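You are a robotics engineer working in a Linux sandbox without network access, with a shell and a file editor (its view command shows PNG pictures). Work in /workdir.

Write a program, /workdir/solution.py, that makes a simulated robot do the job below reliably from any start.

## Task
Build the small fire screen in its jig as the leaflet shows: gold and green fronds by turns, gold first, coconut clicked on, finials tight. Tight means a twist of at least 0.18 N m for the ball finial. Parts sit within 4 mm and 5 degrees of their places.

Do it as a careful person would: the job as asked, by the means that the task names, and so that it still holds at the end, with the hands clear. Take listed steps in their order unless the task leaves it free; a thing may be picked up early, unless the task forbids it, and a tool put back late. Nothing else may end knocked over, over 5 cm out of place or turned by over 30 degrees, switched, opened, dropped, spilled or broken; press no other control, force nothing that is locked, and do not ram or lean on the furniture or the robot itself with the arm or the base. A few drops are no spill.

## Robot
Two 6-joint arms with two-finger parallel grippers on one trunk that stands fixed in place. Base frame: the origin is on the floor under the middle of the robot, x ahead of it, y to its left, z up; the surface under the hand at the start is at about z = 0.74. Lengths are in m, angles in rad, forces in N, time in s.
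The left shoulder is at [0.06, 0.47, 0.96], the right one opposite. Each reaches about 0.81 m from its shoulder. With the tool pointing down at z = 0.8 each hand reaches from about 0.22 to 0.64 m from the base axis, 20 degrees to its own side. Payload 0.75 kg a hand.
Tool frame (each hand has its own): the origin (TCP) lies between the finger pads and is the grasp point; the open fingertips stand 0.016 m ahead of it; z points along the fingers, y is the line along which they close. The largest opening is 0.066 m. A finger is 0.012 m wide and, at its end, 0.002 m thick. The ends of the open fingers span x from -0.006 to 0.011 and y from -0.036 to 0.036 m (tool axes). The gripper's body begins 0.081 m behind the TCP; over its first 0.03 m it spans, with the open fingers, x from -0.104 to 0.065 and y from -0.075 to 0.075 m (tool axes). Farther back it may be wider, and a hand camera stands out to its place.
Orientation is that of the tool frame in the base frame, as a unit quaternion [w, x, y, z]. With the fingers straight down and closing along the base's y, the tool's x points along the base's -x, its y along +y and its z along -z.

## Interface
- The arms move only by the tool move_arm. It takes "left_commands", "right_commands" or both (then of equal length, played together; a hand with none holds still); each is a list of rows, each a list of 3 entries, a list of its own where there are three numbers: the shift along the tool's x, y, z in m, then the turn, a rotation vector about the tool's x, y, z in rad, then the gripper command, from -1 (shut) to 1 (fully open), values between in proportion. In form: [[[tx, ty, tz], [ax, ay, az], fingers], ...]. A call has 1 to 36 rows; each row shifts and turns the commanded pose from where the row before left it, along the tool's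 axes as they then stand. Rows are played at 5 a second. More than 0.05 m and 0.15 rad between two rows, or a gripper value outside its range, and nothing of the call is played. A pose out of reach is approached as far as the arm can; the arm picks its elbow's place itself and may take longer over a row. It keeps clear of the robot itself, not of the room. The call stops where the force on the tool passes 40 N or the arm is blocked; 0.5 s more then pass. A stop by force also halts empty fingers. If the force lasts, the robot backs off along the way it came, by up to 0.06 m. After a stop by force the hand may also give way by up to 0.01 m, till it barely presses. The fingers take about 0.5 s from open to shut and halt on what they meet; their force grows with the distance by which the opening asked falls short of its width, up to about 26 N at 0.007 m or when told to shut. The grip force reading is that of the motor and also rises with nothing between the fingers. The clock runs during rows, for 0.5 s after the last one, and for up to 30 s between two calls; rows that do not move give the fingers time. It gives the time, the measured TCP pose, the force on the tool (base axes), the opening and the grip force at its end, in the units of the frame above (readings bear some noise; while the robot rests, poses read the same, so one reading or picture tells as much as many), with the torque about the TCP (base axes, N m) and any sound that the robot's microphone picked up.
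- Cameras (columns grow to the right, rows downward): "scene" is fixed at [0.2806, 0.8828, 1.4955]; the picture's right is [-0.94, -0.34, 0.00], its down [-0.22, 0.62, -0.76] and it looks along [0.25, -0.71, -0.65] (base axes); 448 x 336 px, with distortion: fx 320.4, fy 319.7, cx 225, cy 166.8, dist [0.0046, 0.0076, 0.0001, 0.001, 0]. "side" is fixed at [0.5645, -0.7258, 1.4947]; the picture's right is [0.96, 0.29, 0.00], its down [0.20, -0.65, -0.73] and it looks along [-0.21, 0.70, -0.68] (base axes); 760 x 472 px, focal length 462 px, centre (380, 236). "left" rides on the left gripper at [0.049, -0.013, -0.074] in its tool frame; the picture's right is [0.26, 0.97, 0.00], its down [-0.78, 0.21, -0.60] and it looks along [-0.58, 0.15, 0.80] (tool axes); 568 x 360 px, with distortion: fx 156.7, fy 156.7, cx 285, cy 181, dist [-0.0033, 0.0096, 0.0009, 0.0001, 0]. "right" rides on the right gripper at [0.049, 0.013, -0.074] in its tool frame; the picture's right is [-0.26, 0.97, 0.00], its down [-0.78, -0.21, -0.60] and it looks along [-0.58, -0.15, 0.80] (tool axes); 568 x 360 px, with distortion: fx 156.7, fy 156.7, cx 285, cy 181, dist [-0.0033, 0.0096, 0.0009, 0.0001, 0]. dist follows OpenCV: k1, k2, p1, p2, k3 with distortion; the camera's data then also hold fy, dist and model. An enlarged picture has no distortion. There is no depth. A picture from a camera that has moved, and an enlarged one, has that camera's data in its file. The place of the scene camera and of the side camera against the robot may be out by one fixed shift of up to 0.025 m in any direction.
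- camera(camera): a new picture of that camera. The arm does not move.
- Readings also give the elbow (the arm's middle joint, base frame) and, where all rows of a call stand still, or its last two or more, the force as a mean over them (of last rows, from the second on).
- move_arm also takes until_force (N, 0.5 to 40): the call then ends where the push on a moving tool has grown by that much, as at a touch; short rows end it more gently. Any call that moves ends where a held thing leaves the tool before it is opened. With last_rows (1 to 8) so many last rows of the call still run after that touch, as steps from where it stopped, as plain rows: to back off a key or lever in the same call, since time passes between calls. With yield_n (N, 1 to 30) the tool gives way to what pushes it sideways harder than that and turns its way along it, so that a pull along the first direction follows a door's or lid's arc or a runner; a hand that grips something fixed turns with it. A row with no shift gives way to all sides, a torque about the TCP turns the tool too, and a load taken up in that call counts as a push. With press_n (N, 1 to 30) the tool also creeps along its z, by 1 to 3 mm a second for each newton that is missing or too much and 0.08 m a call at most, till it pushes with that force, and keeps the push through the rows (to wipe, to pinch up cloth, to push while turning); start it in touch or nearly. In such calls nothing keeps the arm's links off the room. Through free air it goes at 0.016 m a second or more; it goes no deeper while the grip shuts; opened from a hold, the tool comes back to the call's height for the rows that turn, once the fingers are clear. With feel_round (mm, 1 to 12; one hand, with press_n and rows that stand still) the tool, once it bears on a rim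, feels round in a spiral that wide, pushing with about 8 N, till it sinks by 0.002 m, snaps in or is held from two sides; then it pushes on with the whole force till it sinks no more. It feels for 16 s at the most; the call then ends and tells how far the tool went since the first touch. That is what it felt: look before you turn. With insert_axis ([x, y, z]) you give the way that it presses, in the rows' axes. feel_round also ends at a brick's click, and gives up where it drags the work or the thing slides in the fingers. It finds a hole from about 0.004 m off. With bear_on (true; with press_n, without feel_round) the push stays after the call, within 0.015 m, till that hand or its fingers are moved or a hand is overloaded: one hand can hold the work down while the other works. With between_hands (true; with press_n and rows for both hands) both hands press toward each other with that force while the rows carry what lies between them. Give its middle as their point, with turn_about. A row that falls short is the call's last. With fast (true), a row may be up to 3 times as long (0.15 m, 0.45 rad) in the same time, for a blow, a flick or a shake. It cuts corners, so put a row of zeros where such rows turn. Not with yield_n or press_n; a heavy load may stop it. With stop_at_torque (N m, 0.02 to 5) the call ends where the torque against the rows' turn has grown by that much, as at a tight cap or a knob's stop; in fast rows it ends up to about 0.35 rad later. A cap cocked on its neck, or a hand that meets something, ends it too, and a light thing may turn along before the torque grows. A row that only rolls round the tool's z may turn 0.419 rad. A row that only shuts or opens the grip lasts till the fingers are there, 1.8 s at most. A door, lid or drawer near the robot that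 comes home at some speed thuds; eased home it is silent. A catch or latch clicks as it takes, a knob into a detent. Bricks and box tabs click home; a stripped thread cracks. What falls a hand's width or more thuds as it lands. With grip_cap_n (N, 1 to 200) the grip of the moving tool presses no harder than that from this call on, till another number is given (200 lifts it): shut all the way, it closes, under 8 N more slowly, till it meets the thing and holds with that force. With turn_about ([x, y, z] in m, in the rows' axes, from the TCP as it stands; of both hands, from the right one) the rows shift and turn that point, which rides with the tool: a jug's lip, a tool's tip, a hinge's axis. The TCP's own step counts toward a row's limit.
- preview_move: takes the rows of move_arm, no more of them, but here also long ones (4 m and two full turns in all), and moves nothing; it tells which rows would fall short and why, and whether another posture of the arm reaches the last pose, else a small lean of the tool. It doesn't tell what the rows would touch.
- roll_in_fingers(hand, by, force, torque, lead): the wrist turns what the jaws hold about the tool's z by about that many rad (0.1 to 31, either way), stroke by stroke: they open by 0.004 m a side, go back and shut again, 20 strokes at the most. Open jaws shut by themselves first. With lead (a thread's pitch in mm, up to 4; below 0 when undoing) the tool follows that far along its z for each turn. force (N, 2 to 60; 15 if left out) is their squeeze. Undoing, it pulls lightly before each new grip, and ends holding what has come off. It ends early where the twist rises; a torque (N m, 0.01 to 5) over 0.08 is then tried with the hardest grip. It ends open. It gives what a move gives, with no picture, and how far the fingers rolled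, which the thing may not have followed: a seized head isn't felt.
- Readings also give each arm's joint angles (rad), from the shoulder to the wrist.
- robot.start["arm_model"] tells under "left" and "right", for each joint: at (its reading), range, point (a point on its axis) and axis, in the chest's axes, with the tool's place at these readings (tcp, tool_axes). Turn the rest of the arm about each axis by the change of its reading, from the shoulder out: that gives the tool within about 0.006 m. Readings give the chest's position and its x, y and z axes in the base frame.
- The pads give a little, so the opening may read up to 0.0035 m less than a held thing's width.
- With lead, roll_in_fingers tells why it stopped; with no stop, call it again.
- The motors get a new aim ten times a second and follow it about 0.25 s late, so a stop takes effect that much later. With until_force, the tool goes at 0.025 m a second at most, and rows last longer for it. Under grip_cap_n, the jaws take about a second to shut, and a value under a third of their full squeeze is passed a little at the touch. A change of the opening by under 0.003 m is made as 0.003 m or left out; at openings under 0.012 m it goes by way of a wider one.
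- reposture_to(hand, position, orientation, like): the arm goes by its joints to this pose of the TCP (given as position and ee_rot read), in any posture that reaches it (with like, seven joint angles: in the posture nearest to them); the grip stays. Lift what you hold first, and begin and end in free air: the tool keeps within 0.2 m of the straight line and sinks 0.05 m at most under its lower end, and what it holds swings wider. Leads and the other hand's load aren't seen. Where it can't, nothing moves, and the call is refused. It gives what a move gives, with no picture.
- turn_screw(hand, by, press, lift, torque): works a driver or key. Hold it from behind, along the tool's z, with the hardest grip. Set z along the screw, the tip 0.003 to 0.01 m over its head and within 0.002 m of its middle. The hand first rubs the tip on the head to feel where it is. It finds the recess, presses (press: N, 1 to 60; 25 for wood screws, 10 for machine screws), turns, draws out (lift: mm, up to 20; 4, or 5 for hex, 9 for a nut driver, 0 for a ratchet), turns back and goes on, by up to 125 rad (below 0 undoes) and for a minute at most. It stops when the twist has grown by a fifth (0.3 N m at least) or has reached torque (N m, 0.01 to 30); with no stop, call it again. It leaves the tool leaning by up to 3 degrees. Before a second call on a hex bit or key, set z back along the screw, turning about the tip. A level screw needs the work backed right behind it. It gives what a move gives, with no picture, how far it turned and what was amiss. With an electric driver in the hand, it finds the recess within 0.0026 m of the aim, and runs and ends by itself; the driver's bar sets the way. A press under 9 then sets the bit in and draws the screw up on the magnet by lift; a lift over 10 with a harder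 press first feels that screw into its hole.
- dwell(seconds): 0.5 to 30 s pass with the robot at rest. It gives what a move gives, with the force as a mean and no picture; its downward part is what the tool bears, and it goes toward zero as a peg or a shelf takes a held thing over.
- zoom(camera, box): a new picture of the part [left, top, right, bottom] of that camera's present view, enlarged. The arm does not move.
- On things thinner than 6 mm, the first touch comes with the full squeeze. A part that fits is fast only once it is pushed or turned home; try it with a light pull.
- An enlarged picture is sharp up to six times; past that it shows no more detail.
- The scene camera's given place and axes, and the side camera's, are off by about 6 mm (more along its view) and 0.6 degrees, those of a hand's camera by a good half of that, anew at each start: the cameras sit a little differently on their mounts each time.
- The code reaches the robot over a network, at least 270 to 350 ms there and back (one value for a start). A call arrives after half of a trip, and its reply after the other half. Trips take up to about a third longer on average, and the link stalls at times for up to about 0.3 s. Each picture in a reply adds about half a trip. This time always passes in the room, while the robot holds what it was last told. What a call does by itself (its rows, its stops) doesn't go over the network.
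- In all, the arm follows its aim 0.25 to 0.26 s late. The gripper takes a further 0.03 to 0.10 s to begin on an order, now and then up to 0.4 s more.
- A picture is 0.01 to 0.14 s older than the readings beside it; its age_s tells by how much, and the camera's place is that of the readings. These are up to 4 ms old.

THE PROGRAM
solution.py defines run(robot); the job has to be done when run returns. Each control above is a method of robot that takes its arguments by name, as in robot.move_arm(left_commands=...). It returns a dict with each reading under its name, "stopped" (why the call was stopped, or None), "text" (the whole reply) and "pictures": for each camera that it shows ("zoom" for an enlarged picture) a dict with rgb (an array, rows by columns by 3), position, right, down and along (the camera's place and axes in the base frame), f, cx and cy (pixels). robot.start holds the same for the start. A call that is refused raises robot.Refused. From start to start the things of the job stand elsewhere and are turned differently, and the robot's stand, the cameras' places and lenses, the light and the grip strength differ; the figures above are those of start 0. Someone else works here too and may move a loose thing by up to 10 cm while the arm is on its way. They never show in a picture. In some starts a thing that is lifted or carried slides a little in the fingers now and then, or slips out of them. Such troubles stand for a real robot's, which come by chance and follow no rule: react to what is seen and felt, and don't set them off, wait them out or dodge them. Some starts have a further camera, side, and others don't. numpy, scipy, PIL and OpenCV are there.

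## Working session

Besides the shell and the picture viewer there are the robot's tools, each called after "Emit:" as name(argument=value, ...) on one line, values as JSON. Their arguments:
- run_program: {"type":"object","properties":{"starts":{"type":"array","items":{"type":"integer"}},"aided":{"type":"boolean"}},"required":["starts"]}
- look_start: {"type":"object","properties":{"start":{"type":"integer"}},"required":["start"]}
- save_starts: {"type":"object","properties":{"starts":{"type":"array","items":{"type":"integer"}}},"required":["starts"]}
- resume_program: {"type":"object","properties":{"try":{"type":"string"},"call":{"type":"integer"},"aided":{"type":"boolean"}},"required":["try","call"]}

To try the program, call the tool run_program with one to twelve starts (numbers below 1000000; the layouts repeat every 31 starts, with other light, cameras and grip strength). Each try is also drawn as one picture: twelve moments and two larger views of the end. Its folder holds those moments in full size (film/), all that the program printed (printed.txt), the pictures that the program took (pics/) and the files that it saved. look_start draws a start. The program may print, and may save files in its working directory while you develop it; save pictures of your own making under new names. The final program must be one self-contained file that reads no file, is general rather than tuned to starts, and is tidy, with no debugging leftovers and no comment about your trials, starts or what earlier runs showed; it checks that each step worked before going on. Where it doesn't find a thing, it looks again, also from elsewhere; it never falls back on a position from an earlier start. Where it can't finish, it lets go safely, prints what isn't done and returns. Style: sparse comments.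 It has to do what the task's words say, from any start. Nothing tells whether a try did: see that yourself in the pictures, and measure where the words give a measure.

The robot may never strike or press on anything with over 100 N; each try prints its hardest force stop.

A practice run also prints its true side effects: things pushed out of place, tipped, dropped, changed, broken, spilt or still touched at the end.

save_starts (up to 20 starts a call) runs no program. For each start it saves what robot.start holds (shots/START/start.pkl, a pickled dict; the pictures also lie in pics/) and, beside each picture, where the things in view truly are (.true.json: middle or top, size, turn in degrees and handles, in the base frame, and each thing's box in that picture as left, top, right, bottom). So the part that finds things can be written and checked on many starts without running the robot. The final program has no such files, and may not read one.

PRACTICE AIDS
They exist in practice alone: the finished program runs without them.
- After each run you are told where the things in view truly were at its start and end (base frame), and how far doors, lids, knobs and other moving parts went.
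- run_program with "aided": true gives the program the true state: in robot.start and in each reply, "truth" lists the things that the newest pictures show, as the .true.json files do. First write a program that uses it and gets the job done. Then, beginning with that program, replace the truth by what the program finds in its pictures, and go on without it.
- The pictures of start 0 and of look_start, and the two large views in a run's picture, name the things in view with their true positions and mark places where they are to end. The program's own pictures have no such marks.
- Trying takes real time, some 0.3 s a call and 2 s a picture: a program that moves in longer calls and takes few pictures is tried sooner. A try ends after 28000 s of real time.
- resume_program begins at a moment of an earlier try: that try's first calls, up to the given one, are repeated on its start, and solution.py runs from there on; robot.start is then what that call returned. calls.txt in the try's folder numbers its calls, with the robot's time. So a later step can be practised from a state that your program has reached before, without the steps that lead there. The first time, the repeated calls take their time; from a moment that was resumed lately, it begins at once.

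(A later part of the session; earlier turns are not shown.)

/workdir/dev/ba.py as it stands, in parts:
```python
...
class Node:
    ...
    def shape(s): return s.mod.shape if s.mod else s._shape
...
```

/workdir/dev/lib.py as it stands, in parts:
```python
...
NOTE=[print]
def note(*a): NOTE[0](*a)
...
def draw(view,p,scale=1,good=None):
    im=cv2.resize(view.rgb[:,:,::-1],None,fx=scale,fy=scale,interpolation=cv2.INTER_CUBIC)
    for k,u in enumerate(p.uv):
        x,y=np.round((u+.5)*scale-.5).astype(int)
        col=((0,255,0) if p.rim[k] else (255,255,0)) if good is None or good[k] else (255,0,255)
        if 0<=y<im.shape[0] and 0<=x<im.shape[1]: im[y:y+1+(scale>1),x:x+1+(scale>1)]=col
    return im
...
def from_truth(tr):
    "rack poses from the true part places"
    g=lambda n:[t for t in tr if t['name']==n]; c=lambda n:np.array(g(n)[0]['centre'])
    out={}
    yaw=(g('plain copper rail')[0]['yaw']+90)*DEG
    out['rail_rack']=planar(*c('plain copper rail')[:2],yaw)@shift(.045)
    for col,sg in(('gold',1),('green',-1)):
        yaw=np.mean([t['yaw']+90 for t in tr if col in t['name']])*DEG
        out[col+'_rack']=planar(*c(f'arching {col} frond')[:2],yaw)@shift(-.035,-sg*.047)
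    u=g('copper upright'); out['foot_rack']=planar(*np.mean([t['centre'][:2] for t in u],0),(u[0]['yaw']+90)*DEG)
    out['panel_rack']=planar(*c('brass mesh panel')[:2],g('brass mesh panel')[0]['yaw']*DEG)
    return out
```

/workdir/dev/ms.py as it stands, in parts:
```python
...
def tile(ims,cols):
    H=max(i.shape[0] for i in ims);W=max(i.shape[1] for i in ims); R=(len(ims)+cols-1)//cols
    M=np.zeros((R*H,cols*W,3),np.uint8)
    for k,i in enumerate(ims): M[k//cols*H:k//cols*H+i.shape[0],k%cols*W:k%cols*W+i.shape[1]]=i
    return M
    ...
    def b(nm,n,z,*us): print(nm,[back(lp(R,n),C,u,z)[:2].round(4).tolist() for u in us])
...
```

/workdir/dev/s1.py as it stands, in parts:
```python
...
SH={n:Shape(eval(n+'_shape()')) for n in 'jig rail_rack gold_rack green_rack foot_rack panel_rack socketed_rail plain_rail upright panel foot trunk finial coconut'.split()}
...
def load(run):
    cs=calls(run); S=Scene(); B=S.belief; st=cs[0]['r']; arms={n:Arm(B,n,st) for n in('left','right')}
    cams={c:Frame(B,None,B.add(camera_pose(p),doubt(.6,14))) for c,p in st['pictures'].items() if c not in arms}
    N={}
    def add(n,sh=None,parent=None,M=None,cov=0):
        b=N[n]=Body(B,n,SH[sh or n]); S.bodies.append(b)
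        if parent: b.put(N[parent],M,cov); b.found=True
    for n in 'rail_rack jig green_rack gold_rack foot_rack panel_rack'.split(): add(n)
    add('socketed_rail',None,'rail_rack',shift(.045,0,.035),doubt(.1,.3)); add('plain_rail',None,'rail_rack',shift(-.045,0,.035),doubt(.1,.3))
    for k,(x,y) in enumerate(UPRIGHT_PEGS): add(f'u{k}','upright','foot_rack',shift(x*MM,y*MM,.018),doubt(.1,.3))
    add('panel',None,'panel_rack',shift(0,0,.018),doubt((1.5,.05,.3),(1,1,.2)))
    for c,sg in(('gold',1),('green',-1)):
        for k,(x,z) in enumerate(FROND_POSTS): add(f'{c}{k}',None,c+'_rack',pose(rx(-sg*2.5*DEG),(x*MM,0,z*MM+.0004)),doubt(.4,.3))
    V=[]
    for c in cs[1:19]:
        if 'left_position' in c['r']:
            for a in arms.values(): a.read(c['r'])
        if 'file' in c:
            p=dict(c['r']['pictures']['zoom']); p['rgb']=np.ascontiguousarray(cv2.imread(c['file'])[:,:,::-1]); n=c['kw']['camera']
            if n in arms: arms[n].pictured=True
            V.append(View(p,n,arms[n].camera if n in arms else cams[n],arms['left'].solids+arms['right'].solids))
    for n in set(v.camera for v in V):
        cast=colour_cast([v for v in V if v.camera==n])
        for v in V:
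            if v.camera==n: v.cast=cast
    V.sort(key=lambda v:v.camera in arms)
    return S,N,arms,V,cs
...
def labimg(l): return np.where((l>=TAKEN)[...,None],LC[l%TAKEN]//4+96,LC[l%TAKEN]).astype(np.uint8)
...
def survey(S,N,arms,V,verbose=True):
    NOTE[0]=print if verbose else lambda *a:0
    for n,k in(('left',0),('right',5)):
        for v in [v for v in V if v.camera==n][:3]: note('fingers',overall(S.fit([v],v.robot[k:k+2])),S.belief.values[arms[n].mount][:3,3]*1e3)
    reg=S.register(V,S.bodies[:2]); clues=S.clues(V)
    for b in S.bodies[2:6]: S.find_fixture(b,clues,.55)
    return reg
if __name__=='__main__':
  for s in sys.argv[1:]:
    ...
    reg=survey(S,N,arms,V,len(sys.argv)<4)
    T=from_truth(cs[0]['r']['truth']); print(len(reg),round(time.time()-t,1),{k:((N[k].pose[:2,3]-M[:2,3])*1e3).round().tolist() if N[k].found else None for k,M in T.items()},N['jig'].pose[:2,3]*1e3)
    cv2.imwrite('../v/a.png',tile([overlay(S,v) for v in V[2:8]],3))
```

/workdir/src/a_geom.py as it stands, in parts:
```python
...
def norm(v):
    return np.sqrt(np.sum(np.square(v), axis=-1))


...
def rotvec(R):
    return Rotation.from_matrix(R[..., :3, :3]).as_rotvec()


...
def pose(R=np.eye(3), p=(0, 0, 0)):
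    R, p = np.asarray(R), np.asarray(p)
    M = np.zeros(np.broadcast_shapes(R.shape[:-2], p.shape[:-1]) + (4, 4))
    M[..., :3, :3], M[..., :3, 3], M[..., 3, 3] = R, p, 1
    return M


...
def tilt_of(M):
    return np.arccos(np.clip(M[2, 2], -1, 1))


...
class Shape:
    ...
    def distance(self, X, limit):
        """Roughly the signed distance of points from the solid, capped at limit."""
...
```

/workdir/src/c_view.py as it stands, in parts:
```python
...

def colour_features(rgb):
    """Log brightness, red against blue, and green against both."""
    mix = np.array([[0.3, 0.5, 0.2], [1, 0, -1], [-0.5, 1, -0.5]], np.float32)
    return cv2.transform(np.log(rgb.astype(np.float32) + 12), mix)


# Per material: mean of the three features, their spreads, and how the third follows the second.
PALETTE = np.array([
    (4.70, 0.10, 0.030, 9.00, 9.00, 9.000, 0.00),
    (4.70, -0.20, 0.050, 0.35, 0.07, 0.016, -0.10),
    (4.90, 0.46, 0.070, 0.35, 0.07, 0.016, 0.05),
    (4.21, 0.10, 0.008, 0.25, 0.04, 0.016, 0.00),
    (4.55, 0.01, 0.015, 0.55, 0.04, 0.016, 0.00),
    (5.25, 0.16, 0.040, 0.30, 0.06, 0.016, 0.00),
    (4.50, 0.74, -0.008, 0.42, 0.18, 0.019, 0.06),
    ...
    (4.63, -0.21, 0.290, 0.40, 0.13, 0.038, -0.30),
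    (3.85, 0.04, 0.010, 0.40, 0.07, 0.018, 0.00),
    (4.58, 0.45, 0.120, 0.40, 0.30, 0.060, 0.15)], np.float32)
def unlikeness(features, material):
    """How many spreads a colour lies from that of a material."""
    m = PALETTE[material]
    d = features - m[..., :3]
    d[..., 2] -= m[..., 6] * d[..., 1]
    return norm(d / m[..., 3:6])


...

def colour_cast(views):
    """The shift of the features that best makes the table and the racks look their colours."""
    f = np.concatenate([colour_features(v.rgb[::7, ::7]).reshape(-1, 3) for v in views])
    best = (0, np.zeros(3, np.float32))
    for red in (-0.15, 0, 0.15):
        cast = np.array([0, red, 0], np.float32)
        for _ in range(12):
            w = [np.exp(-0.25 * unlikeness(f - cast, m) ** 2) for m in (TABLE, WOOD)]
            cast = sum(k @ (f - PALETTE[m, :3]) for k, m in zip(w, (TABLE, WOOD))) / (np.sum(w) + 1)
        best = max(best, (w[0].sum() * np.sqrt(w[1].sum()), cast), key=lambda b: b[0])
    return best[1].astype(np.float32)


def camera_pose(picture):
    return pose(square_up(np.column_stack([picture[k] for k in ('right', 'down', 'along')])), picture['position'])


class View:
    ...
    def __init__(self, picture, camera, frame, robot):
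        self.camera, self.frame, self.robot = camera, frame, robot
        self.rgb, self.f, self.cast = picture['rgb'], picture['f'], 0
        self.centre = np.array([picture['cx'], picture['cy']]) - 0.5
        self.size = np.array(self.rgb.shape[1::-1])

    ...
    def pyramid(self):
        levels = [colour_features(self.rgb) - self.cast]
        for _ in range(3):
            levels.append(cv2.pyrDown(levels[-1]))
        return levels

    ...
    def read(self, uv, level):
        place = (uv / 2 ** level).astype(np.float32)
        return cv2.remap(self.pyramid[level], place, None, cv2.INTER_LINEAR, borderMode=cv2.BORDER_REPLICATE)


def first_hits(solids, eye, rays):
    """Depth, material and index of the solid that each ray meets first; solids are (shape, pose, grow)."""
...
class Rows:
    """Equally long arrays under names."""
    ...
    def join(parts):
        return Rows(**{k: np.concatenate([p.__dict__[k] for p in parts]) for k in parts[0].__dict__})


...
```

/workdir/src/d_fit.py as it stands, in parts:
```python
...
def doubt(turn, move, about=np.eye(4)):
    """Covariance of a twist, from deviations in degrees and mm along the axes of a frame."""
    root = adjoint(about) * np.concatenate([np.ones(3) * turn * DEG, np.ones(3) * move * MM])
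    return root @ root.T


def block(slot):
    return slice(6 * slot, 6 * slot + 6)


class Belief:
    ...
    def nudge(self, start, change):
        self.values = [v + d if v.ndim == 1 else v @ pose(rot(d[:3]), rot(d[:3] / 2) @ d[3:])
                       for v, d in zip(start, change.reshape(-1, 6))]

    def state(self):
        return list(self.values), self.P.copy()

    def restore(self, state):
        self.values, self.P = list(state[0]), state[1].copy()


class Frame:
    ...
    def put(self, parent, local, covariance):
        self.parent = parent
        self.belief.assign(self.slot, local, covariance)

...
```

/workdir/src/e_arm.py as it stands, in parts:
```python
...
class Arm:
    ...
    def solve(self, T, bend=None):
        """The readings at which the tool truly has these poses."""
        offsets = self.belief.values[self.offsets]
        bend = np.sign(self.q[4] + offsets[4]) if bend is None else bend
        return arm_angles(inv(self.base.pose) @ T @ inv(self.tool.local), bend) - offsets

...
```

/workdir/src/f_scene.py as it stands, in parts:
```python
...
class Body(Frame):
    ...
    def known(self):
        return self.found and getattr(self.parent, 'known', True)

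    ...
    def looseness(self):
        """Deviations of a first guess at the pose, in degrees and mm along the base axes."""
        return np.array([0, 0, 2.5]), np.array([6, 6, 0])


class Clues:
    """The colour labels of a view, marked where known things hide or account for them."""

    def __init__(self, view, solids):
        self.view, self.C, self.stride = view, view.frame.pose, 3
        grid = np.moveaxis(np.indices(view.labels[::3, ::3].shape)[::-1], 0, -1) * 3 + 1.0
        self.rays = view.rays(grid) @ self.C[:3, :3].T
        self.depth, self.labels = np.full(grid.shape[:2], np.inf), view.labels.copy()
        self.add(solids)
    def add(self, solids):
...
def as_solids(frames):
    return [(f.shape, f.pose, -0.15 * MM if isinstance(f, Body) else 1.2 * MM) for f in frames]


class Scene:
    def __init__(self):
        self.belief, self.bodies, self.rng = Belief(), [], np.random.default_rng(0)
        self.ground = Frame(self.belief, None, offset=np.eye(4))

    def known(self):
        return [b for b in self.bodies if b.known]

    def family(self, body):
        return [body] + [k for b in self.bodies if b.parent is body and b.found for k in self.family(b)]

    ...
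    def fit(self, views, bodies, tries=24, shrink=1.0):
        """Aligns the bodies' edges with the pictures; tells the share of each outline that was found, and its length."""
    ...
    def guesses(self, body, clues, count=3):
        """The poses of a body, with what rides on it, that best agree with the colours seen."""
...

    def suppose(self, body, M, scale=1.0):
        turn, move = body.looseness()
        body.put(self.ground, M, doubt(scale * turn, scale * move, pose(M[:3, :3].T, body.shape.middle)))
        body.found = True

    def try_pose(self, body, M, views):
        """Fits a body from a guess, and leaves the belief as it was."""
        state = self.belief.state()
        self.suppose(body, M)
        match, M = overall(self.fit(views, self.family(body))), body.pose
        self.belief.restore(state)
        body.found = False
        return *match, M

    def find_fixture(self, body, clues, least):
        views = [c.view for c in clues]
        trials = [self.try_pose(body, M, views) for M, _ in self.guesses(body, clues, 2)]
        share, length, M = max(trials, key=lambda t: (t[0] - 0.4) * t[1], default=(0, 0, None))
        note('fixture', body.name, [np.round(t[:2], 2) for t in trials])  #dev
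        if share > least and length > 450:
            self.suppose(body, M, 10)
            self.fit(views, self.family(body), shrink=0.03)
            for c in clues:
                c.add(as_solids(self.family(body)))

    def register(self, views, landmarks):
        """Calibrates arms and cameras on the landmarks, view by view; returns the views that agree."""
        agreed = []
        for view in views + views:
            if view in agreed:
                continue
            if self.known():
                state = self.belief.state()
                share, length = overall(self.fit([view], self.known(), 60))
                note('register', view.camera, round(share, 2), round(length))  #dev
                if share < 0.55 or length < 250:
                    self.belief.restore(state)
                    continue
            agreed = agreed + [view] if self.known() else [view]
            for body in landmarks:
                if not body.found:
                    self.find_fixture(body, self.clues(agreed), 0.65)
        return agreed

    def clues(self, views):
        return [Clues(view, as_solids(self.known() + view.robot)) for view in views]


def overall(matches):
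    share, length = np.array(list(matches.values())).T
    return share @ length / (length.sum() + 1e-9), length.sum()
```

```bash
cd /workdir/dev; sed -i "s/yaw=np.mean(\[t\['yaw'\]+90 for t in tr if col/yaw=np.median([t['yaw']+90 for t in tr if col/" lib.py; python s1.py 34 | grep -v fingers | tr '\n' ';'; python s1.py 39 | grep -v fingers | tr '\n' ';'; cat > s2.py <<'EOF'
from s1 import *
S,N,arms,V,cs=load('007_start'+sys.argv[1]); survey(S,N,arms,V,0); print({v.camera:v.cast for v in V})
ims=[]
for v in [V[int(k)] for k in sys.argv[2:]]:
    m=S.fit([v],S.known()); seen,like=S.last; print({b.name:round(x[0],2) for b,x in m.items() if x[1]>100})
    ims.append(draw(v,Rows.join([p for _,_,p,_ in seen]),2,like>.1)[:480])
cv2.imwrite('../v/a.png',tile(ims,1))
EOF
rm -f ../v/*; python s2.py 34 2 4
```

```text
fixture rail_rack [array([   0.85, 1131.9 ])];fixture jig [array([  0.43, 278.1 ]), array([ 0.06, 73.89])];register side 0.82 1283;fixture jig [array([   0.72, 1534.43]), array([   0.19, 1119.22])];register left 0.71 2078;register right 0.64 1775;register left 0.53 1631;register right 0.56 964;register left 0.55 1126;register right 0.41 436;register left 0.43 1010;register right 0.37 524;register left 0.62 1661;register right 0.53 1293;register left 0.52 1596;register left 0.54 1148;register right 0.47 436;register left 0.36 955;register right 0.4 518;register right 0.53 1293;fixture green_rack [array([   0.67, 7250.41])];fixture gold_rack [array([   0.73, 8462.6 ])];fixture foot_rack [array([   0.76, 6278.56])];fixture panel_rack [array([   0.81, 3576.51]), array([   0.8, 3193.3])];6 5.6 {'rail_rack': [-3.0, -2.0], 'gold_rack': [-2.0, -4.0], 'green_rack': [-3.0, -1.0], 'foot_rack': [-3.0, -3.0], 'panel_rack': [-1.0, -7.0]} [533.06 117.38];fixture rail_rack [array([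  0.36, 620.  ]), array([  0.1, 672. ])];fixture jig [array([ 0., 40.])];fixture rail_rack [array([   0.77, 1506.73]), array([   0.79, 1507.99])];fixture jig [array([  0.07, 657.59])];register left 0.86 1445;fixture jig [];register right 0.75 1212;fixture jig [];register left 0.8 955;fixture jig [];register right 0.76 504;fixture jig [];register left 0.76 525;fixture jig [];register right 0.72 324;fixture jig [];register left 0.79 403;fixture jig [];register right 0.0 0;register left 0.82 1183;fixture jig [];register right 0.68 863;fixture jig [];register scene 0.7 758;fixture jig [];register right 0.0 0;fixture green_rack [];fixture gold_rack [];fixture foot_rack [array([   0.79, 5872.11])];fixture panel_rack [array([   0.12, 4665.01]), array([   0.77, 4160.22])];11 9.9 {'rail_rack': [-5.0, 2.0], 'gold_rack': None, 'green_rack': None, 'foot_rack': [-4.0, 3.0], 'panel_rack': [-6.0, -2.0]} [0. 0.];{'scene': array([-0.09,  0.16, -0.03], dtype=float32), 'side': array([-0.12, -0.08,  0.02], dtype=float32), 'left': array([-0.6 ,  0.12, -0.03], dtype=float32), 'right': array([ 0.15,  0.14, -0.03], dtype=float32)}
{'rail_rack': np.float64(0.89), 'jig': np.float64(0.24), 'green_rack': np.float64(0.62), 'gold_rack': np.float64(0.86), 'foot_rack': np.float64(0.71), 'panel_rack': np.float64(0.83), 'socketed_rail': np.float64(0.9), 'plain_rail': np.float64(0.89), 'panel': np.float64(0.86), 'gold0': np.float64(0.73), 'gold1': np.float64(0.65), 'gold2': np.float64(0.79), 'gold3': np.float64(0.71), 'green2': np.float64(0.74), 'green3': np.float64(0.68)}
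{'rail_rack': np.float64(0.76), 'jig': np.float64(0.26), 'green_rack': np.float64(0.39), 'gold_rack': np.float64(0.94), 'panel_rack': np.float64(0.78), 'socketed_rail': np.float64(0.53), 'plain_rail': np.float64(0.78), 'u1': np.float64(0.87), 'gold0': np.float64(0.68), 'gold1': np.float64(0.92), 'gold2': np.float64(0.76)}
```

View /workdir/v/a.png

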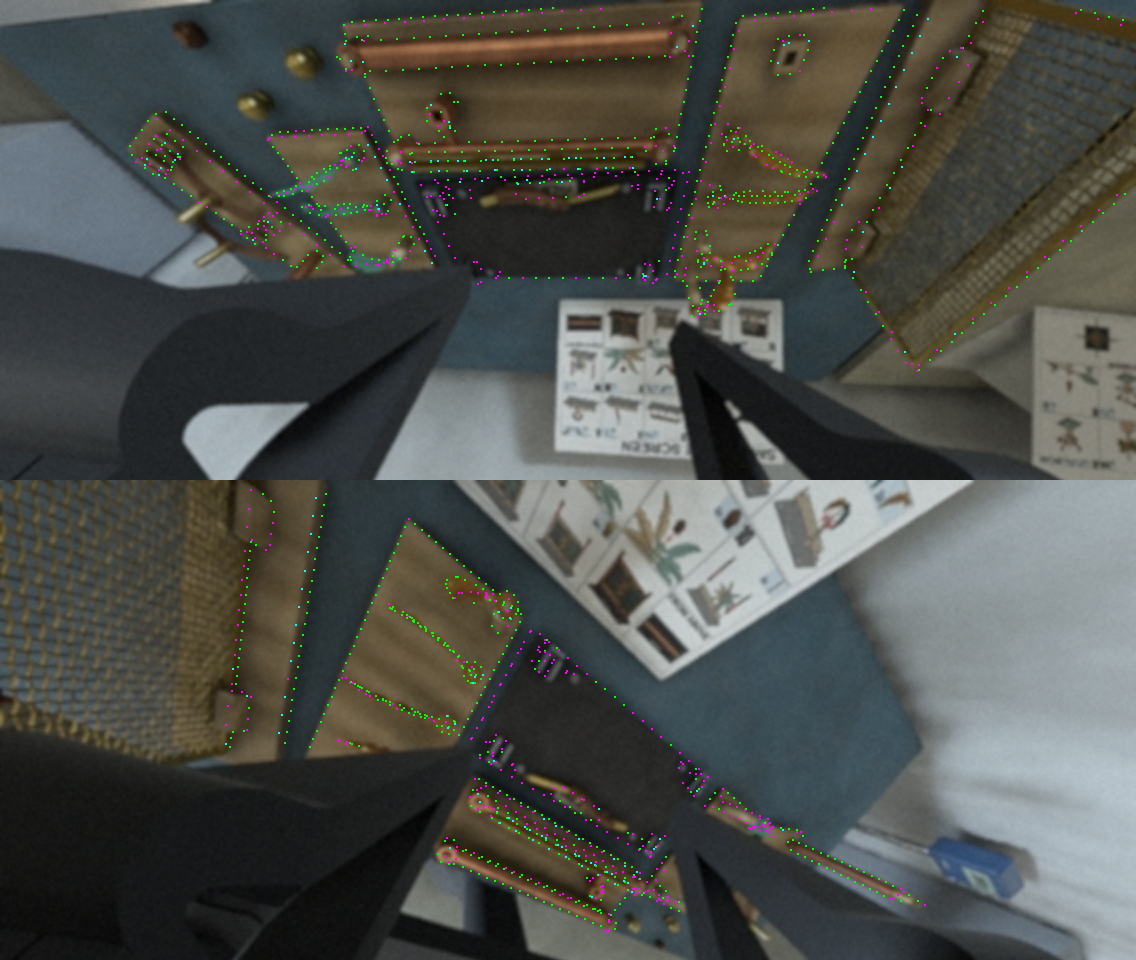

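```bash
cd /workdir/dev; rm -f ../v/*; python -c "
from s1 import *
S,N,arms,V,cs=load('007_start39'); print({v.camera:v.cast for v in V})
cv2.imwrite('../v/a.png',tile([V[k].rgb[:336,:568,::-1] for k in (1,2)]+[labimg(V[k].labels)[:336,:568] for k in (1,2)],2))"
```

```text
{'scene': array([ 0.21,  0.11, -0.04], dtype=float32), 'side': array([ 0.08,  0.15, -0.02], dtype=float32), 'left': array([-0.46,  0.14, -0.02], dtype=float32), 'right': array([ 0.18,  0.07, -0.02], dtype=float32)}
```

View /workdir/v/a.png

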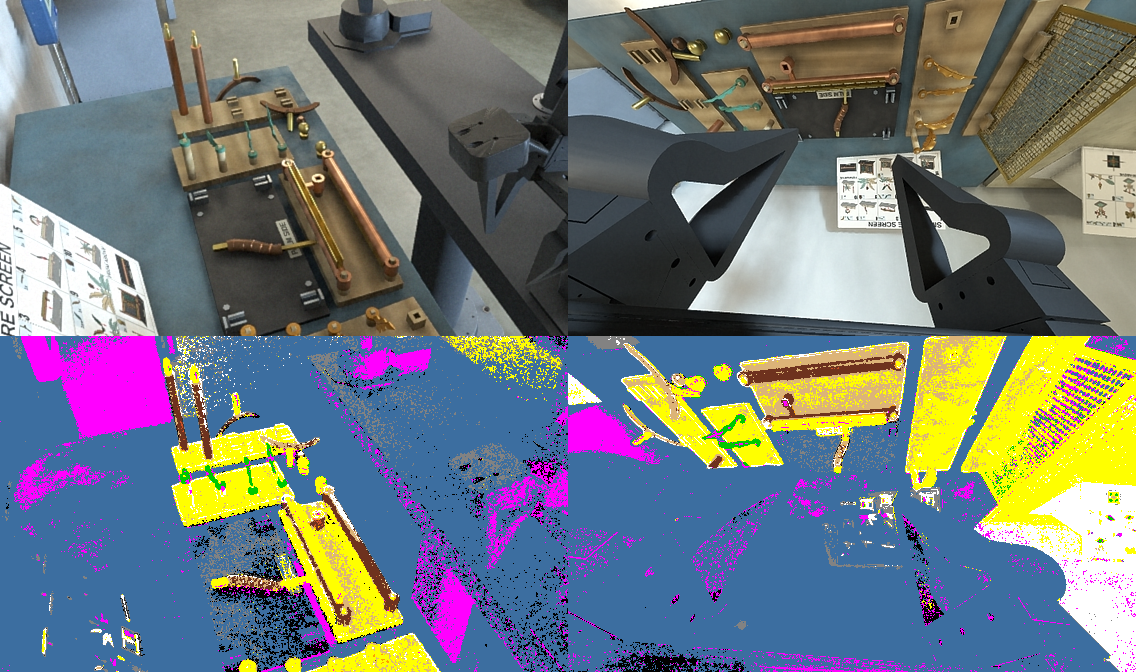

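```bash
cd /workdir; python - <<'EOF'
s=open('src/c_view.py').read()
a=s.index('def colour_features'); b=s.index('# Per material')
s=s[:a]+'''COLOUR_MIX = np.float32([[0.3, 0.5, 0.2], [1, 0, -1], [-0.5, 1, -0.5]])


def colour_features(rgb, cast):
    """Log brightness, red against blue, and green against both, with a camera's cast taken out."""
    gain = np.exp(-np.linalg.solve(COLOUR_MIX, cast)).astype(np.float32)
    return np.log(rgb * gain + 12) @ COLOUR_MIX.T


'''+s[b:]
a=s.index('def colour_cast'); b=s.index('def camera_pose')
s=s[:a]+'''def colour_cast(rgb):
    """The cast under which these pixels of the table top best show the colours of table, racks and jig."""
    best, materials = (-1, None), (TABLE, WOOD, DARK)
    for red in (-0.15, 0, 0.15):
        cast = np.array([0, red, 0])
        for _ in range(15):
            f = colour_features(rgb, cast)
            w = [np.exp(-0.2 * unlikeness(f, m) ** 2) for m in materials]
            cast = cast + sum(k @ (f - PALETTE[m, :3]) for k, m in zip(w, materials)) / (np.sum(w) + 1)
        best = max(best, (w[0].sum() * w[1].sum(), cast), key=lambda b: b[0])
    return best[1]


'''+s[b:]
s=s.replace("colour_features(self.rgb) - self.cast","colour_features(self.rgb, self.cast)").replace("picture['f'], 0","picture['f'], np.zeros(3)")
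open('src/c_view.py','w').write(s)
s=open('src/f_scene.py').read()
s=s.replace('''class Scene:''','''def table_pixels(view):
    C, uv = view.frame.pose, np.indices(view.size // 5).reshape(2, -1).T * 5
    rays = view.rays(uv) @ C[:3, :3].T
    X = C[:3, 3] + rays * (TABLE_Z - C[2, 3]) / np.minimum(rays[:, 2:], -1e-3)
    free = np.isinf(first_hits(as_solids(view.robot), C[:3, 3], rays)[0])
    u, v = uv[free & (np.abs(X[:, :2] - (0.5, 0)) < (0.2, 0.55)).all(1)].T
    return view.rgb[v, u]


class Scene:''')
open('src/f_scene.py','w').write(s)
s=open('dev/s1.py').read()
s=s.replace("colour_cast([v for v in V if v.camera==n])","colour_cast(np.concatenate([table_pixels(v) for v in V if v.camera==n]))")
s=s.replace("N['jig'].pose[:2,3]*1e3)","N['jig'].pose[:2,3]*1e3,*{v.camera:v.cast for v in V}.values())").replace("{k:((N[k].pose[:2,3]-M[:2,3])*1e3).round().tolist() if N[k].found else None for k,M in T.items()}","*[((N[k].pose[:2,3]-M[:2,3])*1e3).astype(int) if N[k].found else None for k,M in T.items()]")
open('dev/s1.py','w').write(s)
EOF
cd dev; python s1.py 31 32 33 34 35 36 37 38 39 40 41 42;  rm -f ../v/*; python -c "
from s1 import *
ims=[]
for s in(39,34,35):
  S,N,arms,V,cs=load(f'007_start{s}'); ims+=[labimg(V[k].labels)[:250,:568] for k in (2,3)]
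cv2.imwrite('../v/a.png',tile(ims,2))"
```

```text
12 5.5 [0 5] [-2  3] [1 5] [3 3] [-4  3] [534.94 115.32] [-0.12  0.04  0.01] [0.05 0.02 0.  ] [-0.06  0.03  0.03] [-0.07  0.02  0.01]
12 5.5 [-2  0] [-2  0] [-2  0] [-2  0] [-1 -2] [582.8    9.52] [-0.35 -0.12 -0.01] [-0.28 -0.25 -0.01] [-0.33 -0.1  -0.01] [-0.29 -0.16 -0.01]
12 4.9 [5 3] [7 0] [0 2] [-2  0] [12  0] [535.55  10.  ] [0.07 0.03 0.02] [0.1  0.03 0.  ] [-0.01  0.04  0.01] [ 0.12 -0.02  0.01]
12 4.9 [-3  0] [-6  1] [-1  3] [0 3] [-8 -2] [530.84 112.82] [-0.25  0.03 -0.  ] [-0.15 -0.1   0.02] [-0.53 -0.02  0.02] [-0.23 -0.01  0.02]
8 5.7 [12  3] None [15  3] [8 0] [26  8] [604.72  62.34] [-0.07 -0.05  0.02] [-0.03 -0.05  0.04] [-0.05  0.02 -0.  ] [ 0.02 -0.1   0.02]
8 5.3 [0 0] [ 0 -4] [1 0] [ 1 -1] [ 0 -1] [535.98 108.29] [ 0.12 -0.01  0.  ] [ 0.14 -0.01  0.02] [ 0.22 -0.03  0.01] [ 0.16 -0.04  0.02]
12 4.9 [5 0] [5 0] [5 0] [4 0] [ 4 -2] [542.45 109.94] [ 0.05 -0.08  0.01] [ 0.15 -0.04  0.01] [ 0.   -0.06  0.  ] [ 0.12 -0.11  0.02]
11 5.2 [-2 -5] [-6 -5] [ 1 -3] [ 2 -4] [-7 -8] [539.12 155.87] [ 0.05 -0.04  0.  ] [ 0.05  0.   -0.  ] [ 0.03 -0.02  0.01] [ 0.04 -0.08  0.01]
12 4.8 [-5  2] [-6  1] [-4  3] [-3  3] [-6 -1] [529.44 112.59] [-0.1  -0.03  0.01] [-0.04 -0.02  0.01] [-0.16  0.03  0.02] [-0.   -0.06  0.02]
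11 4.6 [0 0] [-1  0] [0 3] [2 1] [-3  0] [534.55 212.48] [-0.14 -0.03  0.  ] [-0.17 -0.   -0.02] [-0.22  0.08 -0.  ] [-0.2   0.02 -0.01]
11 5.2 [-1  1] [-1  0] [-1  2] [-1  1] [-2 -1] [585.07 112.82] [-0.08 -0.01 -0.01] [-0.03 -0.02 -0.01] [-0.12 -0.09 -0.  ] [-0.   -0.02  0.01]
10 4.1 [ 6 18] [ 6 -3] [ 7 -1] [ 8 -2] [ 4 -4] [541.84 108.13] [ 0.03 -0.07  0.01] [0.02 0.   0.  ] [ 0.   -0.07  0.01] [ 0.04 -0.01  0.01]
```

View /workdir/v/a.png

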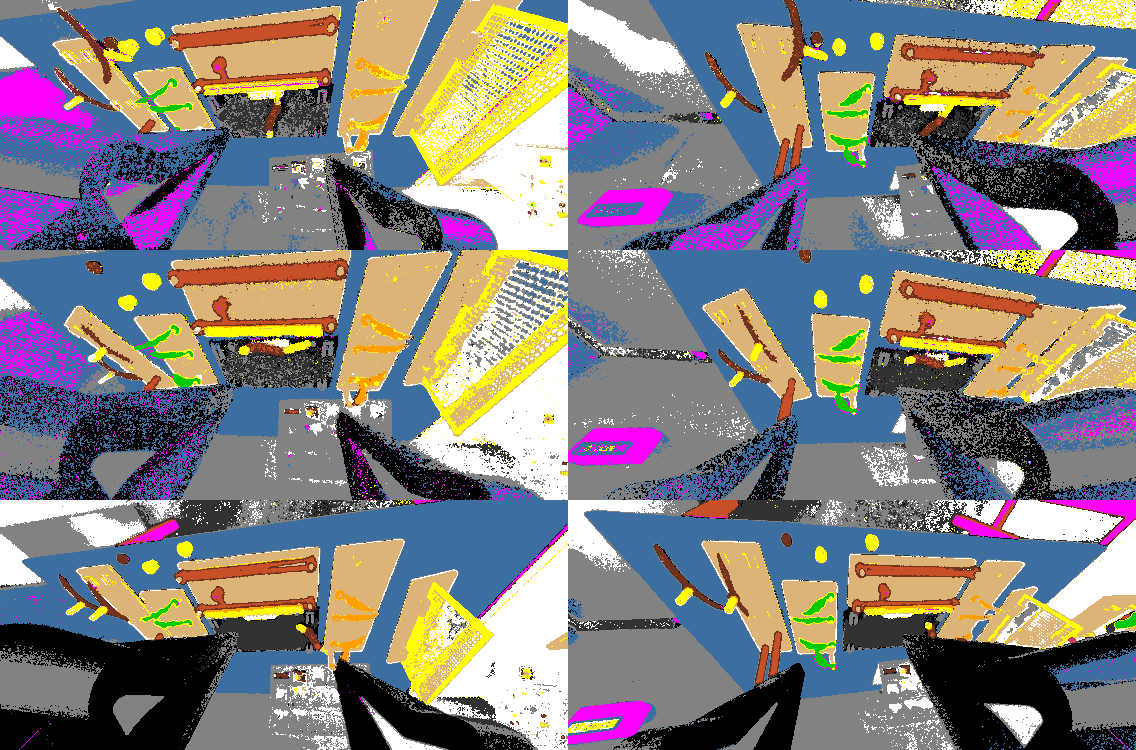

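```bash
cd /workdir; python - <<'EOF'
s=open('src/c_view.py').read()
s=s.replace("(3.85, 0.04, 0.010, 0.40, 0.07, 0.018, 0.00)","(3.85, -0.02, 0.005, 0.40, 0.12, 0.018, 0.00)").replace("(4.55, 0.01, 0.015, 0.55, 0.04, 0.016, 0.00)","(4.55, -0.01, 0.012, 0.55, 0.06, 0.016, 0.00)").replace("(5.25, 0.16, 0.040, 0.30, 0.06, 0.016, 0.00)","(5.25, 0.12, 0.035, 0.30, 0.08, 0.018, 0.10)")
open('src/c_view.py','w').write(s)
s=open('dev/s1.py').read()
s=s.replace("V.sort(key=lambda v:v.camera in arms)","V.sort(key=lambda v:v.camera not in arms)")
s=s.replace("    return reg\n","""    st=S.belief.state(); m=S.fit(V,S.known(),shrink=.1); S.belief.restore(st); seen,like=S.last
    p=Rows.join([p for _,_,p,_ in seen]); vi=np.concatenate([[V.index(v)]*len(p) for v,_,p,_ in seen])
    print('   ',np.array([overall({k:m[k] for k in S.family(b)})[0] for b in S.bodies[:6] if b.found]),np.array([np.average(like[(vi==k)&p.rim]>.1,weights=p.span[(vi==k)&p.rim]) for k in range(len(V))]),np.array([m[b][0] for b in S.bodies[6:] if b in m]).min().round(2))
    return reg
""").replace(",*{v.camera:v.cast for v in V}.values())",")")
open('dev/s1.py','w').write(s)
EOF
cd dev; python s1.py 31 32 33 34 35 36 37 38 39 40 41 42
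```

```text
    [0.72 0.69 0.57 0.76 0.63 0.86] [0.85 0.84 0.77 0.75 0.76 0.4  0.83 0.19 0.76 0.14 0.83 0.8 ] 0.46
9 4.4 [ 6 -7] [ 2 -7] [10 -5] [13 -5] [-1 -7] [539.32 103.23]
    [0.77 0.8  0.74 0.72 0.83 0.86] [0.8  0.76 0.77 0.76 0.76 0.72 0.84 0.85 0.74 0.72 0.76 0.84] 0.59
12 4.8 [2 1] [ 4 -1] [0 1] [-2  0] [ 5 -2] [587.63   9.59]
    [0.64 0.57 0.71 0.83] [0.56 0.86 0.23 0.77 0.07 0.8  0.07 0.85 0.12 0.83 0.82 0.85] 0.62
8 4.3 [33  3] None [24  0] [16 -5] None [568.97   6.57]
    [0.66 0.63 0.77] [0.34 0.79 0.46 0.75 0.36 0.76 0.3  0.83 0.39 0.77 0.83 0.85] 0.51
8 6.5 [ -1 -11] None [-2 -9] [ -2 -10] None [0. 0.]
    [0.8  0.76 0.76 0.76 0.87 0.9 ] [0.85 0.78 0.79 0.77 0.8  0.78 0.85 0.84 0.75 0.75 0.79 0.83] 0.67
11 4.6 [ 0 16] [-4 17] [ 5 19] [ 7 18] [-8 16] [587.79  79.75]
    [0.8  0.82 0.76 0.77 0.85 0.84] [0.8  0.85 0.78 0.82 0.73 0.81 0.85 0.86 0.72 0.8  0.83 0.84] 0.68
12 4.0 [ 5 -3] [ 4 -4] [ 5 -2] [ 5 -4] [ 4 -2] [540.04 106.71]
    [0.83 0.78 0.75 0.76 0.86 0.84] [0.86 0.78 0.81 0.74 0.7  0.77 0.85 0.84 0.79 0.75 0.75 0.86] 0.65
12 4.1 [5 3] [4 2] [5 4] [4 3] [3 0] [539.85 113.67]
    [0.74 0.67 0.67 0.72 0.8  0.73] [0.49 0.78 0.72 0.79 0.68 0.82 0.68 0.82 0.69 0.76 0.78 0.82] 0.6
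11 4.3 [ -5 -10] [ -6 -12] [ -6 -10] [ -6 -12] [ -5 -14] [531.28 144.92]
    [0.81 0.77 0.75 0.79 0.86 0.83] [0.85 0.8  0.84 0.79 0.77 0.79 0.84 0.81 0.79 0.74 0.76 0.8 ] 0.64
12 4.1 [-3  0] [-3  0] [-3  2] [-3  0] [-4 -2] [531.26 111.36]
    [0.83 0.79 0.77 0.78 0.84 0.91] [0.86 0.84 0.84 0.7  0.78 0.71 0.85 0.84 0.84 0.75 0.78 0.81] 0.72
11 4.2 [2 5] [2 4] [2 7] [2 4] [1 3] [537.23 216.37]
    [0.83 0.78 0.78 0.67 0.85 0.9 ] [0.82 0.85 0.77 0.79 0.72 0.82 0.82 0.82 0.78 0.78 0.73 0.84] 0.11
11 4.3 [1 4] [0 4] [1 5] [2 5] [-1  2] [585.59 115.26]
    [0.83 0.66 0.74 0.79 0.83 0.91] [0.83 0.8  0.79 0.7  0.82 0.81 0.77 0.82 0.8  0.75 0.77 0.78] 0.71
11 4.1 [-5  4] [-9  3] [-3  6] [0 7] [-13   2] [523.62 113.4 ]
```

```bash
cd /workdir; python - <<'EOF'
s=open('src/d_fit.py').read()
s=s.replace('''    def state(self):''','''    def retract(self, slot, value, covariance):
        """Takes back nearly all the weight of a guess that a slot was given."""
        D, shared = inv(self.values[slot]) @ value, self.P[:, block(slot)]
        gain = shared @ np.linalg.inv(shared[block(slot)] - 1.02 * covariance - 1e-12 * np.eye(6))
        self.nudge(self.values, gain @ np.concatenate([rotvec(D), rot(-rotvec(D) / 2) @ D[:3, 3]]))
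        self.P = self.P - gain @ shared.T

    def state(self):''')
open('src/d_fit.py','w').write(s)
s=open('src/f_scene.py').read()
a=s.index('    def suppose'); b=s.index('    def register')
s=s[:a]+'''    def try_pose(self, body, M, views):
        """Fits a body from a guess; returns how well it matches and the belief that would follow."""
        state, (turn, move) = self.belief.state(), body.looseness()
        covariance = doubt(turn, move, pose(M[:3, :3].T, body.shape.middle))
        body.put(self.ground, M, covariance)
        share, length = overall(self.fit(views, self.family(body), 40))
        if not self.known():
            self.belief.retract(body.slot, M, covariance)
        outcome = self.belief.state()
        self.belief.restore(state)
        return share, length, outcome

    def find(self, body, clues, least, shortest):
        trials = [self.try_pose(body, M, [c.view for c in clues]) for M, _ in self.guesses(body, clues, 2)]
        share, length, outcome = max(trials, key=lambda t: (t[0] - 0.4) * t[1], default=(0, 0, None))
        note('find', body.name, [np.round(t[:2], 2) for t in trials])  #dev
        body.found = share > least and length > shortest
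        if body.found:
            self.belief.restore(outcome)
            for c in clues:
                c.add(as_solids(self.family(body)))

'''+s[b:]
s=s.replace("self.find_fixture(body, self.clues(agreed), 0.65)","self.find(body, self.clues(agreed), 0.65, 500)")
open('src/f_scene.py','w').write(s)
s=open('dev/s1.py').read()
s=s.replace("S.find_fixture(b,clues,.55)","b.found or S.find(b,clues,.55,500)").replace("S.bodies[2:6]","S.bodies[:6]")
open('dev/s1.py','w').write(s)
EOF
cd dev; python s1.py 31 32 33 34 35 36 37 38 39 40 41 42
```

```text
    [0.82 0.83 0.78 0.8  0.85 0.9 ] [0.85 0.85 0.78 0.79 0.79 0.82 0.86 0.84 0.78 0.82 0.82 0.83] 0.7
12 4.0 [ 0 -3] [ 0 -5] [ 0 -3] [ 0 -5] [ 1 -6] [535.34 105.99]
    [0.78 0.81 0.74 0.73 0.83 0.84] [0.79 0.76 0.78 0.77 0.74 0.72 0.83 0.85 0.75 0.73 0.76 0.84] 0.64
12 4.4 [2 5] [1 3] [2 6] [1 5] [1 2] [586.39  15.23]
    [0.83 0.79 0.78 0.78 0.87 0.93] [0.86 0.85 0.76 0.78 0.78 0.8  0.83 0.86 0.78 0.82 0.82 0.85] 0.71
12 4.0 [6 1] [5 1] [7 3] [8 1] [5 0] [541.6  12.4]
    [0.8  0.72 0.73 0.76 0.85 0.84] [0.82 0.77 0.73 0.73 0.71 0.75 0.78 0.82 0.73 0.73 0.84 0.84] 0.66
12 4.1 [-2  4] [-3  4] [-1  6] [0 6] [-4  1] [532.17 115.3 ]
    [0.81 0.75 0.75 0.77 0.86 0.91] [0.84 0.79 0.79 0.76 0.81 0.78 0.85 0.84 0.79 0.76 0.79 0.81] 0.68
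12 4.3 [-2  5] [-4  5] [0 7] [1 6] [-7  4] [582.71  67.15]
    [0.81 0.83 0.76 0.76 0.85 0.84] [0.8  0.84 0.76 0.83 0.73 0.81 0.86 0.87 0.72 0.81 0.84 0.83] 0.68
12 3.9 [4 0] [ 6 -2] [3 0] [ 1 -2] [6 0] [539.41 108.75]
    [0.83 0.78 0.75 0.76 0.86 0.88] [0.85 0.78 0.82 0.75 0.77 0.76 0.86 0.84 0.79 0.76 0.75 0.87] 0.65
12 3.9 [5 2] [5 1] [5 2] [5 2] [3 0] [540.15 112.01]
    [0.82 0.79 0.77 0.75 0.86 0.9 ] [0.83 0.79 0.78 0.81 0.78 0.83 0.82 0.85 0.78 0.77 0.81 0.85] 0.65
12 4.2 [4 1] [2 0] [2 2] [2 1] [3 0] [538.29 161.27]
    [0.81 0.77 0.73 0.8  0.87 0.91] [0.85 0.79 0.84 0.78 0.8  0.8  0.86 0.8  0.8  0.74 0.76 0.82] 0.63
12 4.1 [-3  4] [-4  4] [-2  7] [-1  6] [-6  2] [531.14 115.74]
    [0.83 0.79 0.77 0.78 0.84 0.91] [0.86 0.84 0.84 0.72 0.77 0.71 0.87 0.83 0.84 0.75 0.77 0.81] 0.72
11 4.0 [3 7] [2 6] [3 9] [5 7] [0 5] [538.1  218.48]
    [0.83 0.8  0.76 0.66 0.85 0.92] [0.81 0.85 0.77 0.78 0.75 0.81 0.83 0.83 0.78 0.78 0.72 0.83] 0.11
11 4.1 [1 3] [0 3] [1 5] [3 4] [-1  1] [586.2  114.51]
    [0.84 0.84 0.76 0.79 0.85 0.91] [0.86 0.83 0.81 0.75 0.83 0.81 0.9  0.84 0.82 0.76 0.83 0.83] 0.7
11 4.1 [5 2] [4 1] [6 4] [8 3] [2 0] [540.17 113.65]
```

```bash
cd /workdir; python - <<'EOF'
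s=open('src/f_scene.py').read()
s=s.replace('''class Clues:''','''class Part(Body):
    """A loose thing, with the places where it may be held."""

    def __init__(self, belief, name, shape, weight=0, holds=()):
        super().__init__(belief, name, shape)
        X = shape.middle + shape.half * np.random.default_rng(0).uniform(-1, 1, (8000, 3))
        self.weight, self.holds, self.balance = weight, holds, X[shape.distance(X, MM) < 0.3 * MM].mean(0)

    def resting_poses(self, rng, count):
        faces = ConvexHull(self.shape.corners - self.balance).equations
        down = faces[:, :3]
        down = down[(-faces[:, 3:] * down @ down.T + faces[:, 3]).max(1) < 0.1 * MM]
        down = down[rng.integers(len(down), size=count)]
        R = rz(rng.uniform(-np.pi, np.pi, count)) @ ry(np.arctan2(norm(down[:, :2]), -down[:, 2]))
        R = R @ rz(-np.arctan2(down[:, 1], down[:, 0]))
        height = TABLE_Z + rng.choice([0, 0, 9, 18], count) * MM - (R[:, 2] @ self.shape.corners.T).min(1)
        return pose(R, height[:, None] * EZ)

    def looseness(self):
        return np.array([4, 4, 5]), np.array([3, 3, 3])


class Clues:''')
open('src/f_scene.py','w').write(s)
EOF
cd dev; cat > s3.py <<'EOF'
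from s1 import *
ims=[]
for s in sys.argv[1:]:
    S,N,arms,V,cs=load('007_start'+s); survey(S,N,arms,V,0); t=time.time(); clues=S.clues(V); NOTE[0]=lambda *a:print(*a[1:2],*a[2],end='; ')
    for n in 'trunk foot foot finial finial coconut'.split():
        b=Part(S.belief,n,SH[n]); S.bodies.append(b); S.find(b,clues,.5,60)
        tr=[np.array(t['centre']) for t in cs[0]['r']['truth'] if n in t['name']]
        print(b.found,b.middle*1e3,round(tilt_of(b.pose)/DEG),min([norm(c-b.middle)*1e3 for c in tr]+[99]).__round__(1))
    print(s,time.time()-t)
    pickle.dump((S,N,arms,[(v.rgb,v.f,v.centre,v.frame.pose) for v in V]),open(f'/tmp/w{s}.pkl','wb')) if 0 else 0
    pickle.dump(([(v.rgb,v.f,v.centre,v.frame.pose) for v in V],N['jig'].pose),open(f'/tmp/v{s}.pkl','wb'))
EOF
python s3.py 31 32 33 34 35 36 37 38 39 40 41 42 | grep -v "^    "
```

```text
trunk [   0.78 1380.  ] [   0.67 1308.  ]; True [490.27 141.96 760.29] 92 3.3
foot [   0.86 1420.  ]; True [ 449.87 -423.45  794.98] 7 4.6
foot [0. 0.]; False [ 0. -0. 47.] 0 99
finial [  0.87 396.  ] [  0.93 408.  ]; True [ 371.63 -195.01  760.73] 1 99
finial [  0.89 408.  ] [  0.85 400.  ]; True [ 315.62 -131.91  760.24] 2 99
coconut [  0.3 292. ] [  0.32 300.  ]; False [ 0. -0. 13.] 0 99
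31 2.4898030757904053
trunk [  0.87 772.  ] [  0.62 760.  ]; True [583.3  513.02 758.7 ] 72 4.3
foot [   0.82 1772.  ] [   0.81 1756.  ]; True [ 498.18 -520.41  802.73] 4 5.9
foot [ 0.4 20. ] [0. 0.]; False [ 0. -0. 47.] 0 99
finial [  0.73 400.  ] [  0.74 392.  ]; True [ 360.36 -262.83  760.48] 4 99
finial [  0.74 436.  ] [  0.78 412.  ]; True [ 358.38 -214.93  760.55] 2 99
coconut [  0.27 320.  ] [  0.23 372.  ]; False [ 0. -0. 13.] 0 99
32 2.5965383052825928
trunk [   0.82 1240.  ] [   0.77 1092.  ]; True [484.76   0.07 762.18] 87 8.4
foot [   0.86 1296.  ]; True [ 356.98 -526.87  785.04] 0 9.3
foot [   0.84 1348.  ]; True [ 420.86 -460.12  803.23] 0 9.2
finial [  0.84 400.  ] [  0.59 424.  ]; True [ 295.38 -215.38  760.68] 2 99
finial [  0.9 344. ] [  0.91 348.  ]; True [ 349.67 -282.08  760.98] 1 99
coconut [  0.43 348.  ] [  0.38 356.  ]; False [ 0. -0. 13.] 0 99
33 2.5450470447540283
trunk [   0.77 1488.  ] [   0.71 1452.  ]; True [461.28 125.34 760.14] 94 5.4
foot [   0.74 1436.  ]; True [ 437.09 -371.27  803.19] 1 6.1
foot [   0.75 1588.  ]; True [ 525.39 -444.9   794.35] 7 10.2
finial [  0.62 540.  ] [  0.61 528.  ]; True [ 306.21 -127.31  756.09] 172 99
finial [  0.73 428.  ] [  0.76 440.  ]; True [ 343.42 -223.18  759.53] 3 99
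coconut [  0.35 376.  ] [  0.38 412.  ]; False [ 0. -0. 13.] 0 99
34 2.6135687828063965
trunk [   0.61 1160.  ] [   0.53 1176.  ]; True [618.58 257.64 762.03] 99 8.0
foot [   0.84 1412.  ]; True [ 430.59 -393.59  803.32] 0 5.7
foot [   0.89 1320.  ]; True [ 421.08 -481.84  785.23] 0 5.8
finial [  0.75 456.  ] [  0.76 444.  ]; True [322.65 -70.1  760.38] 2 99
finial [  0.88 396.  ] [  0.86 392.  ]; True [ 349.61 -186.35  760.46] 2 99
coconut [  0.29 348.  ] [  0.34 348.  ]; False [ 0. -0. 13.] 0 99
35 2.6226766109466553
trunk [  0.74 836.  ] [  0.52 832.  ]; True [336.85 504.31 752.69] 77 13.2
foot [   0.8 1248. ]; True [ 426.14 -348.59  803.45] 0 3.1
foot [   0.86 1368.  ]; True [ 450.07 -476.53  785.83] 0 2.2
finial [  0.8 448. ] [  0.77 416.  ]; True [ 328.99 -184.98  759.99] 1 99
finial [  0.78 360.  ] [  0.77 364.  ]; True [ 316.39 -119.6   760.07] 5 99
coconut [  0.35 316.  ] [  0.29 292.  ]; False [ 0. -0. 13.] 0 99
36 2.488985776901245
trunk [   0.79 1144.  ] [   0.46 1068.  ]; True [502.36 240.38 761.81] 89 6.8
foot [   0.42 1204.  ] [   0.53 1648.  ]; True [ 512.44 -473.35  752.27] 88 19.0
foot [0. 0.]; False [ 0. -0. 47.] 0 99
finial [  0.67 440.  ] [  0.65 440.  ]; True [ 300.14 -141.36  759.23] 7 99
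finial [  0.81 388.  ] [  0.81 392.  ]; True [ 360.85 -180.49  759.71] 6 99
coconut [  0.35 380.  ] [  0.38 376.  ]; False [ 0. -0. 13.] 0 99
37 2.5600154399871826
trunk [   0.74 1000.  ] [  0.58 832.  ]; True [464.46 238.4  763.56] 89 5.1
foot [   0.89 1140.  ] [   0.85 1448.  ]; True [ 483.06 -377.64  794.78] 7 3.6
foot [  0.49 988.  ] [  0.5 452. ]; False [ 0. -0. 47.] 0 99
finial [  0.84 404.  ] [  0.61 440.  ]; True [ 322.9  -191.37  760.45] 3 99
finial [  0.61 440.  ] [  0.85 428.  ]; True [336.16 -52.24 760.3 ] 1 99
coconut [  0.26 264.  ] [  0.3 188. ]; False [ 0. -0. 13.] 0 99
38 2.6333673000335693
trunk [   0.81 1360.  ] [   0.55 1344.  ]; True [504.95 128.38 762.12] 89 6.3
foot [   0.86 1472.  ] [   0.86 1416.  ]; True [ 335.76 -267.19  757.1 ] 104 3.1
foot [   0.86 1440.  ]; True [ 422.82 -447.16  785.54] 0 5.2
finial [  0.81 452.  ] [  0.85 468.  ]; True [ 309.79 -111.55  761.01] 2 99
finial [  0.8 408. ] [  0.84 432.  ]; True [ 323.84 -193.12  760.83] 4 99
coconut [  0.8 316. ] [  0.87 316.  ]; True [ 315.95 -239.87  748.71] 176 99
39 2.653364658355713
trunk [   0.69 1092.  ] [   0.59 1036.  ]; True [530.38 418.22 754.92] 109 14.0
foot [   0.79 1476.  ]; True [ 404.94 -234.5   795.4 ] 7 9.0
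foot [0. 0.] [0. 0.]; False [ 0. -0. 47.] 0 99
finial [  0.79 488.  ] [  0.67 528.  ]; True [326.42  -5.65 760.26] 5 99
finial [  0.8 544. ] [  0.89 544.  ]; True [316.68 -72.53 760.81] 1 99
coconut [  0.3 348. ] [  0.27 364.  ]; False [ 0. -0. 13.] 0 99
40 2.446110248565674
trunk [  0.75 816.  ] [  0.69 644.  ]; True [566.55 317.32 749.36] 105 3.4
foot [   0.75 1200.  ] [   0.66 1184.  ]; True [ 485.63 -316.15  793.8 ] 8 4.5
foot [   0.88 1196.  ] [   0.9 1228. ]; True [ 417.99 -478.46  751.9 ] 91 6.1
finial [  0.8 412. ] [  0.86 416.  ]; True [ 353.95 -133.88  761.18] 1 99
finial [  0.8 404. ] [  0.8 384. ]; True [ 373.32 -185.05  760.32] 1 99
coconut [  0.42 236.  ] [  0.31 256.  ]; False [ 0. -0. 13.] 0 99
41 2.6872541904449463
trunk [   0.85 1196.  ]; True [335.52 458.43 767.9 ] 91 4.3
foot [  0.47 120.  ]; False [ 0. -0. 47.] 0 99
foot [   0.83 1476.  ]; True [ 441.79 -320.78  803.23] 0 8.6
finial [  0.79 468.  ] [  0.84 500.  ]; True [ 344.64 -191.44  760.84] 4 99
finial [  0.82 484.  ] [  0.74 476.  ]; True [ 338.54 -134.43  760.3 ] 4 99
coconut [  0.22 324.  ] [  0.32 296.  ]; False [ 0. -0. 13.] 0 99
42 2.589322805404663
```

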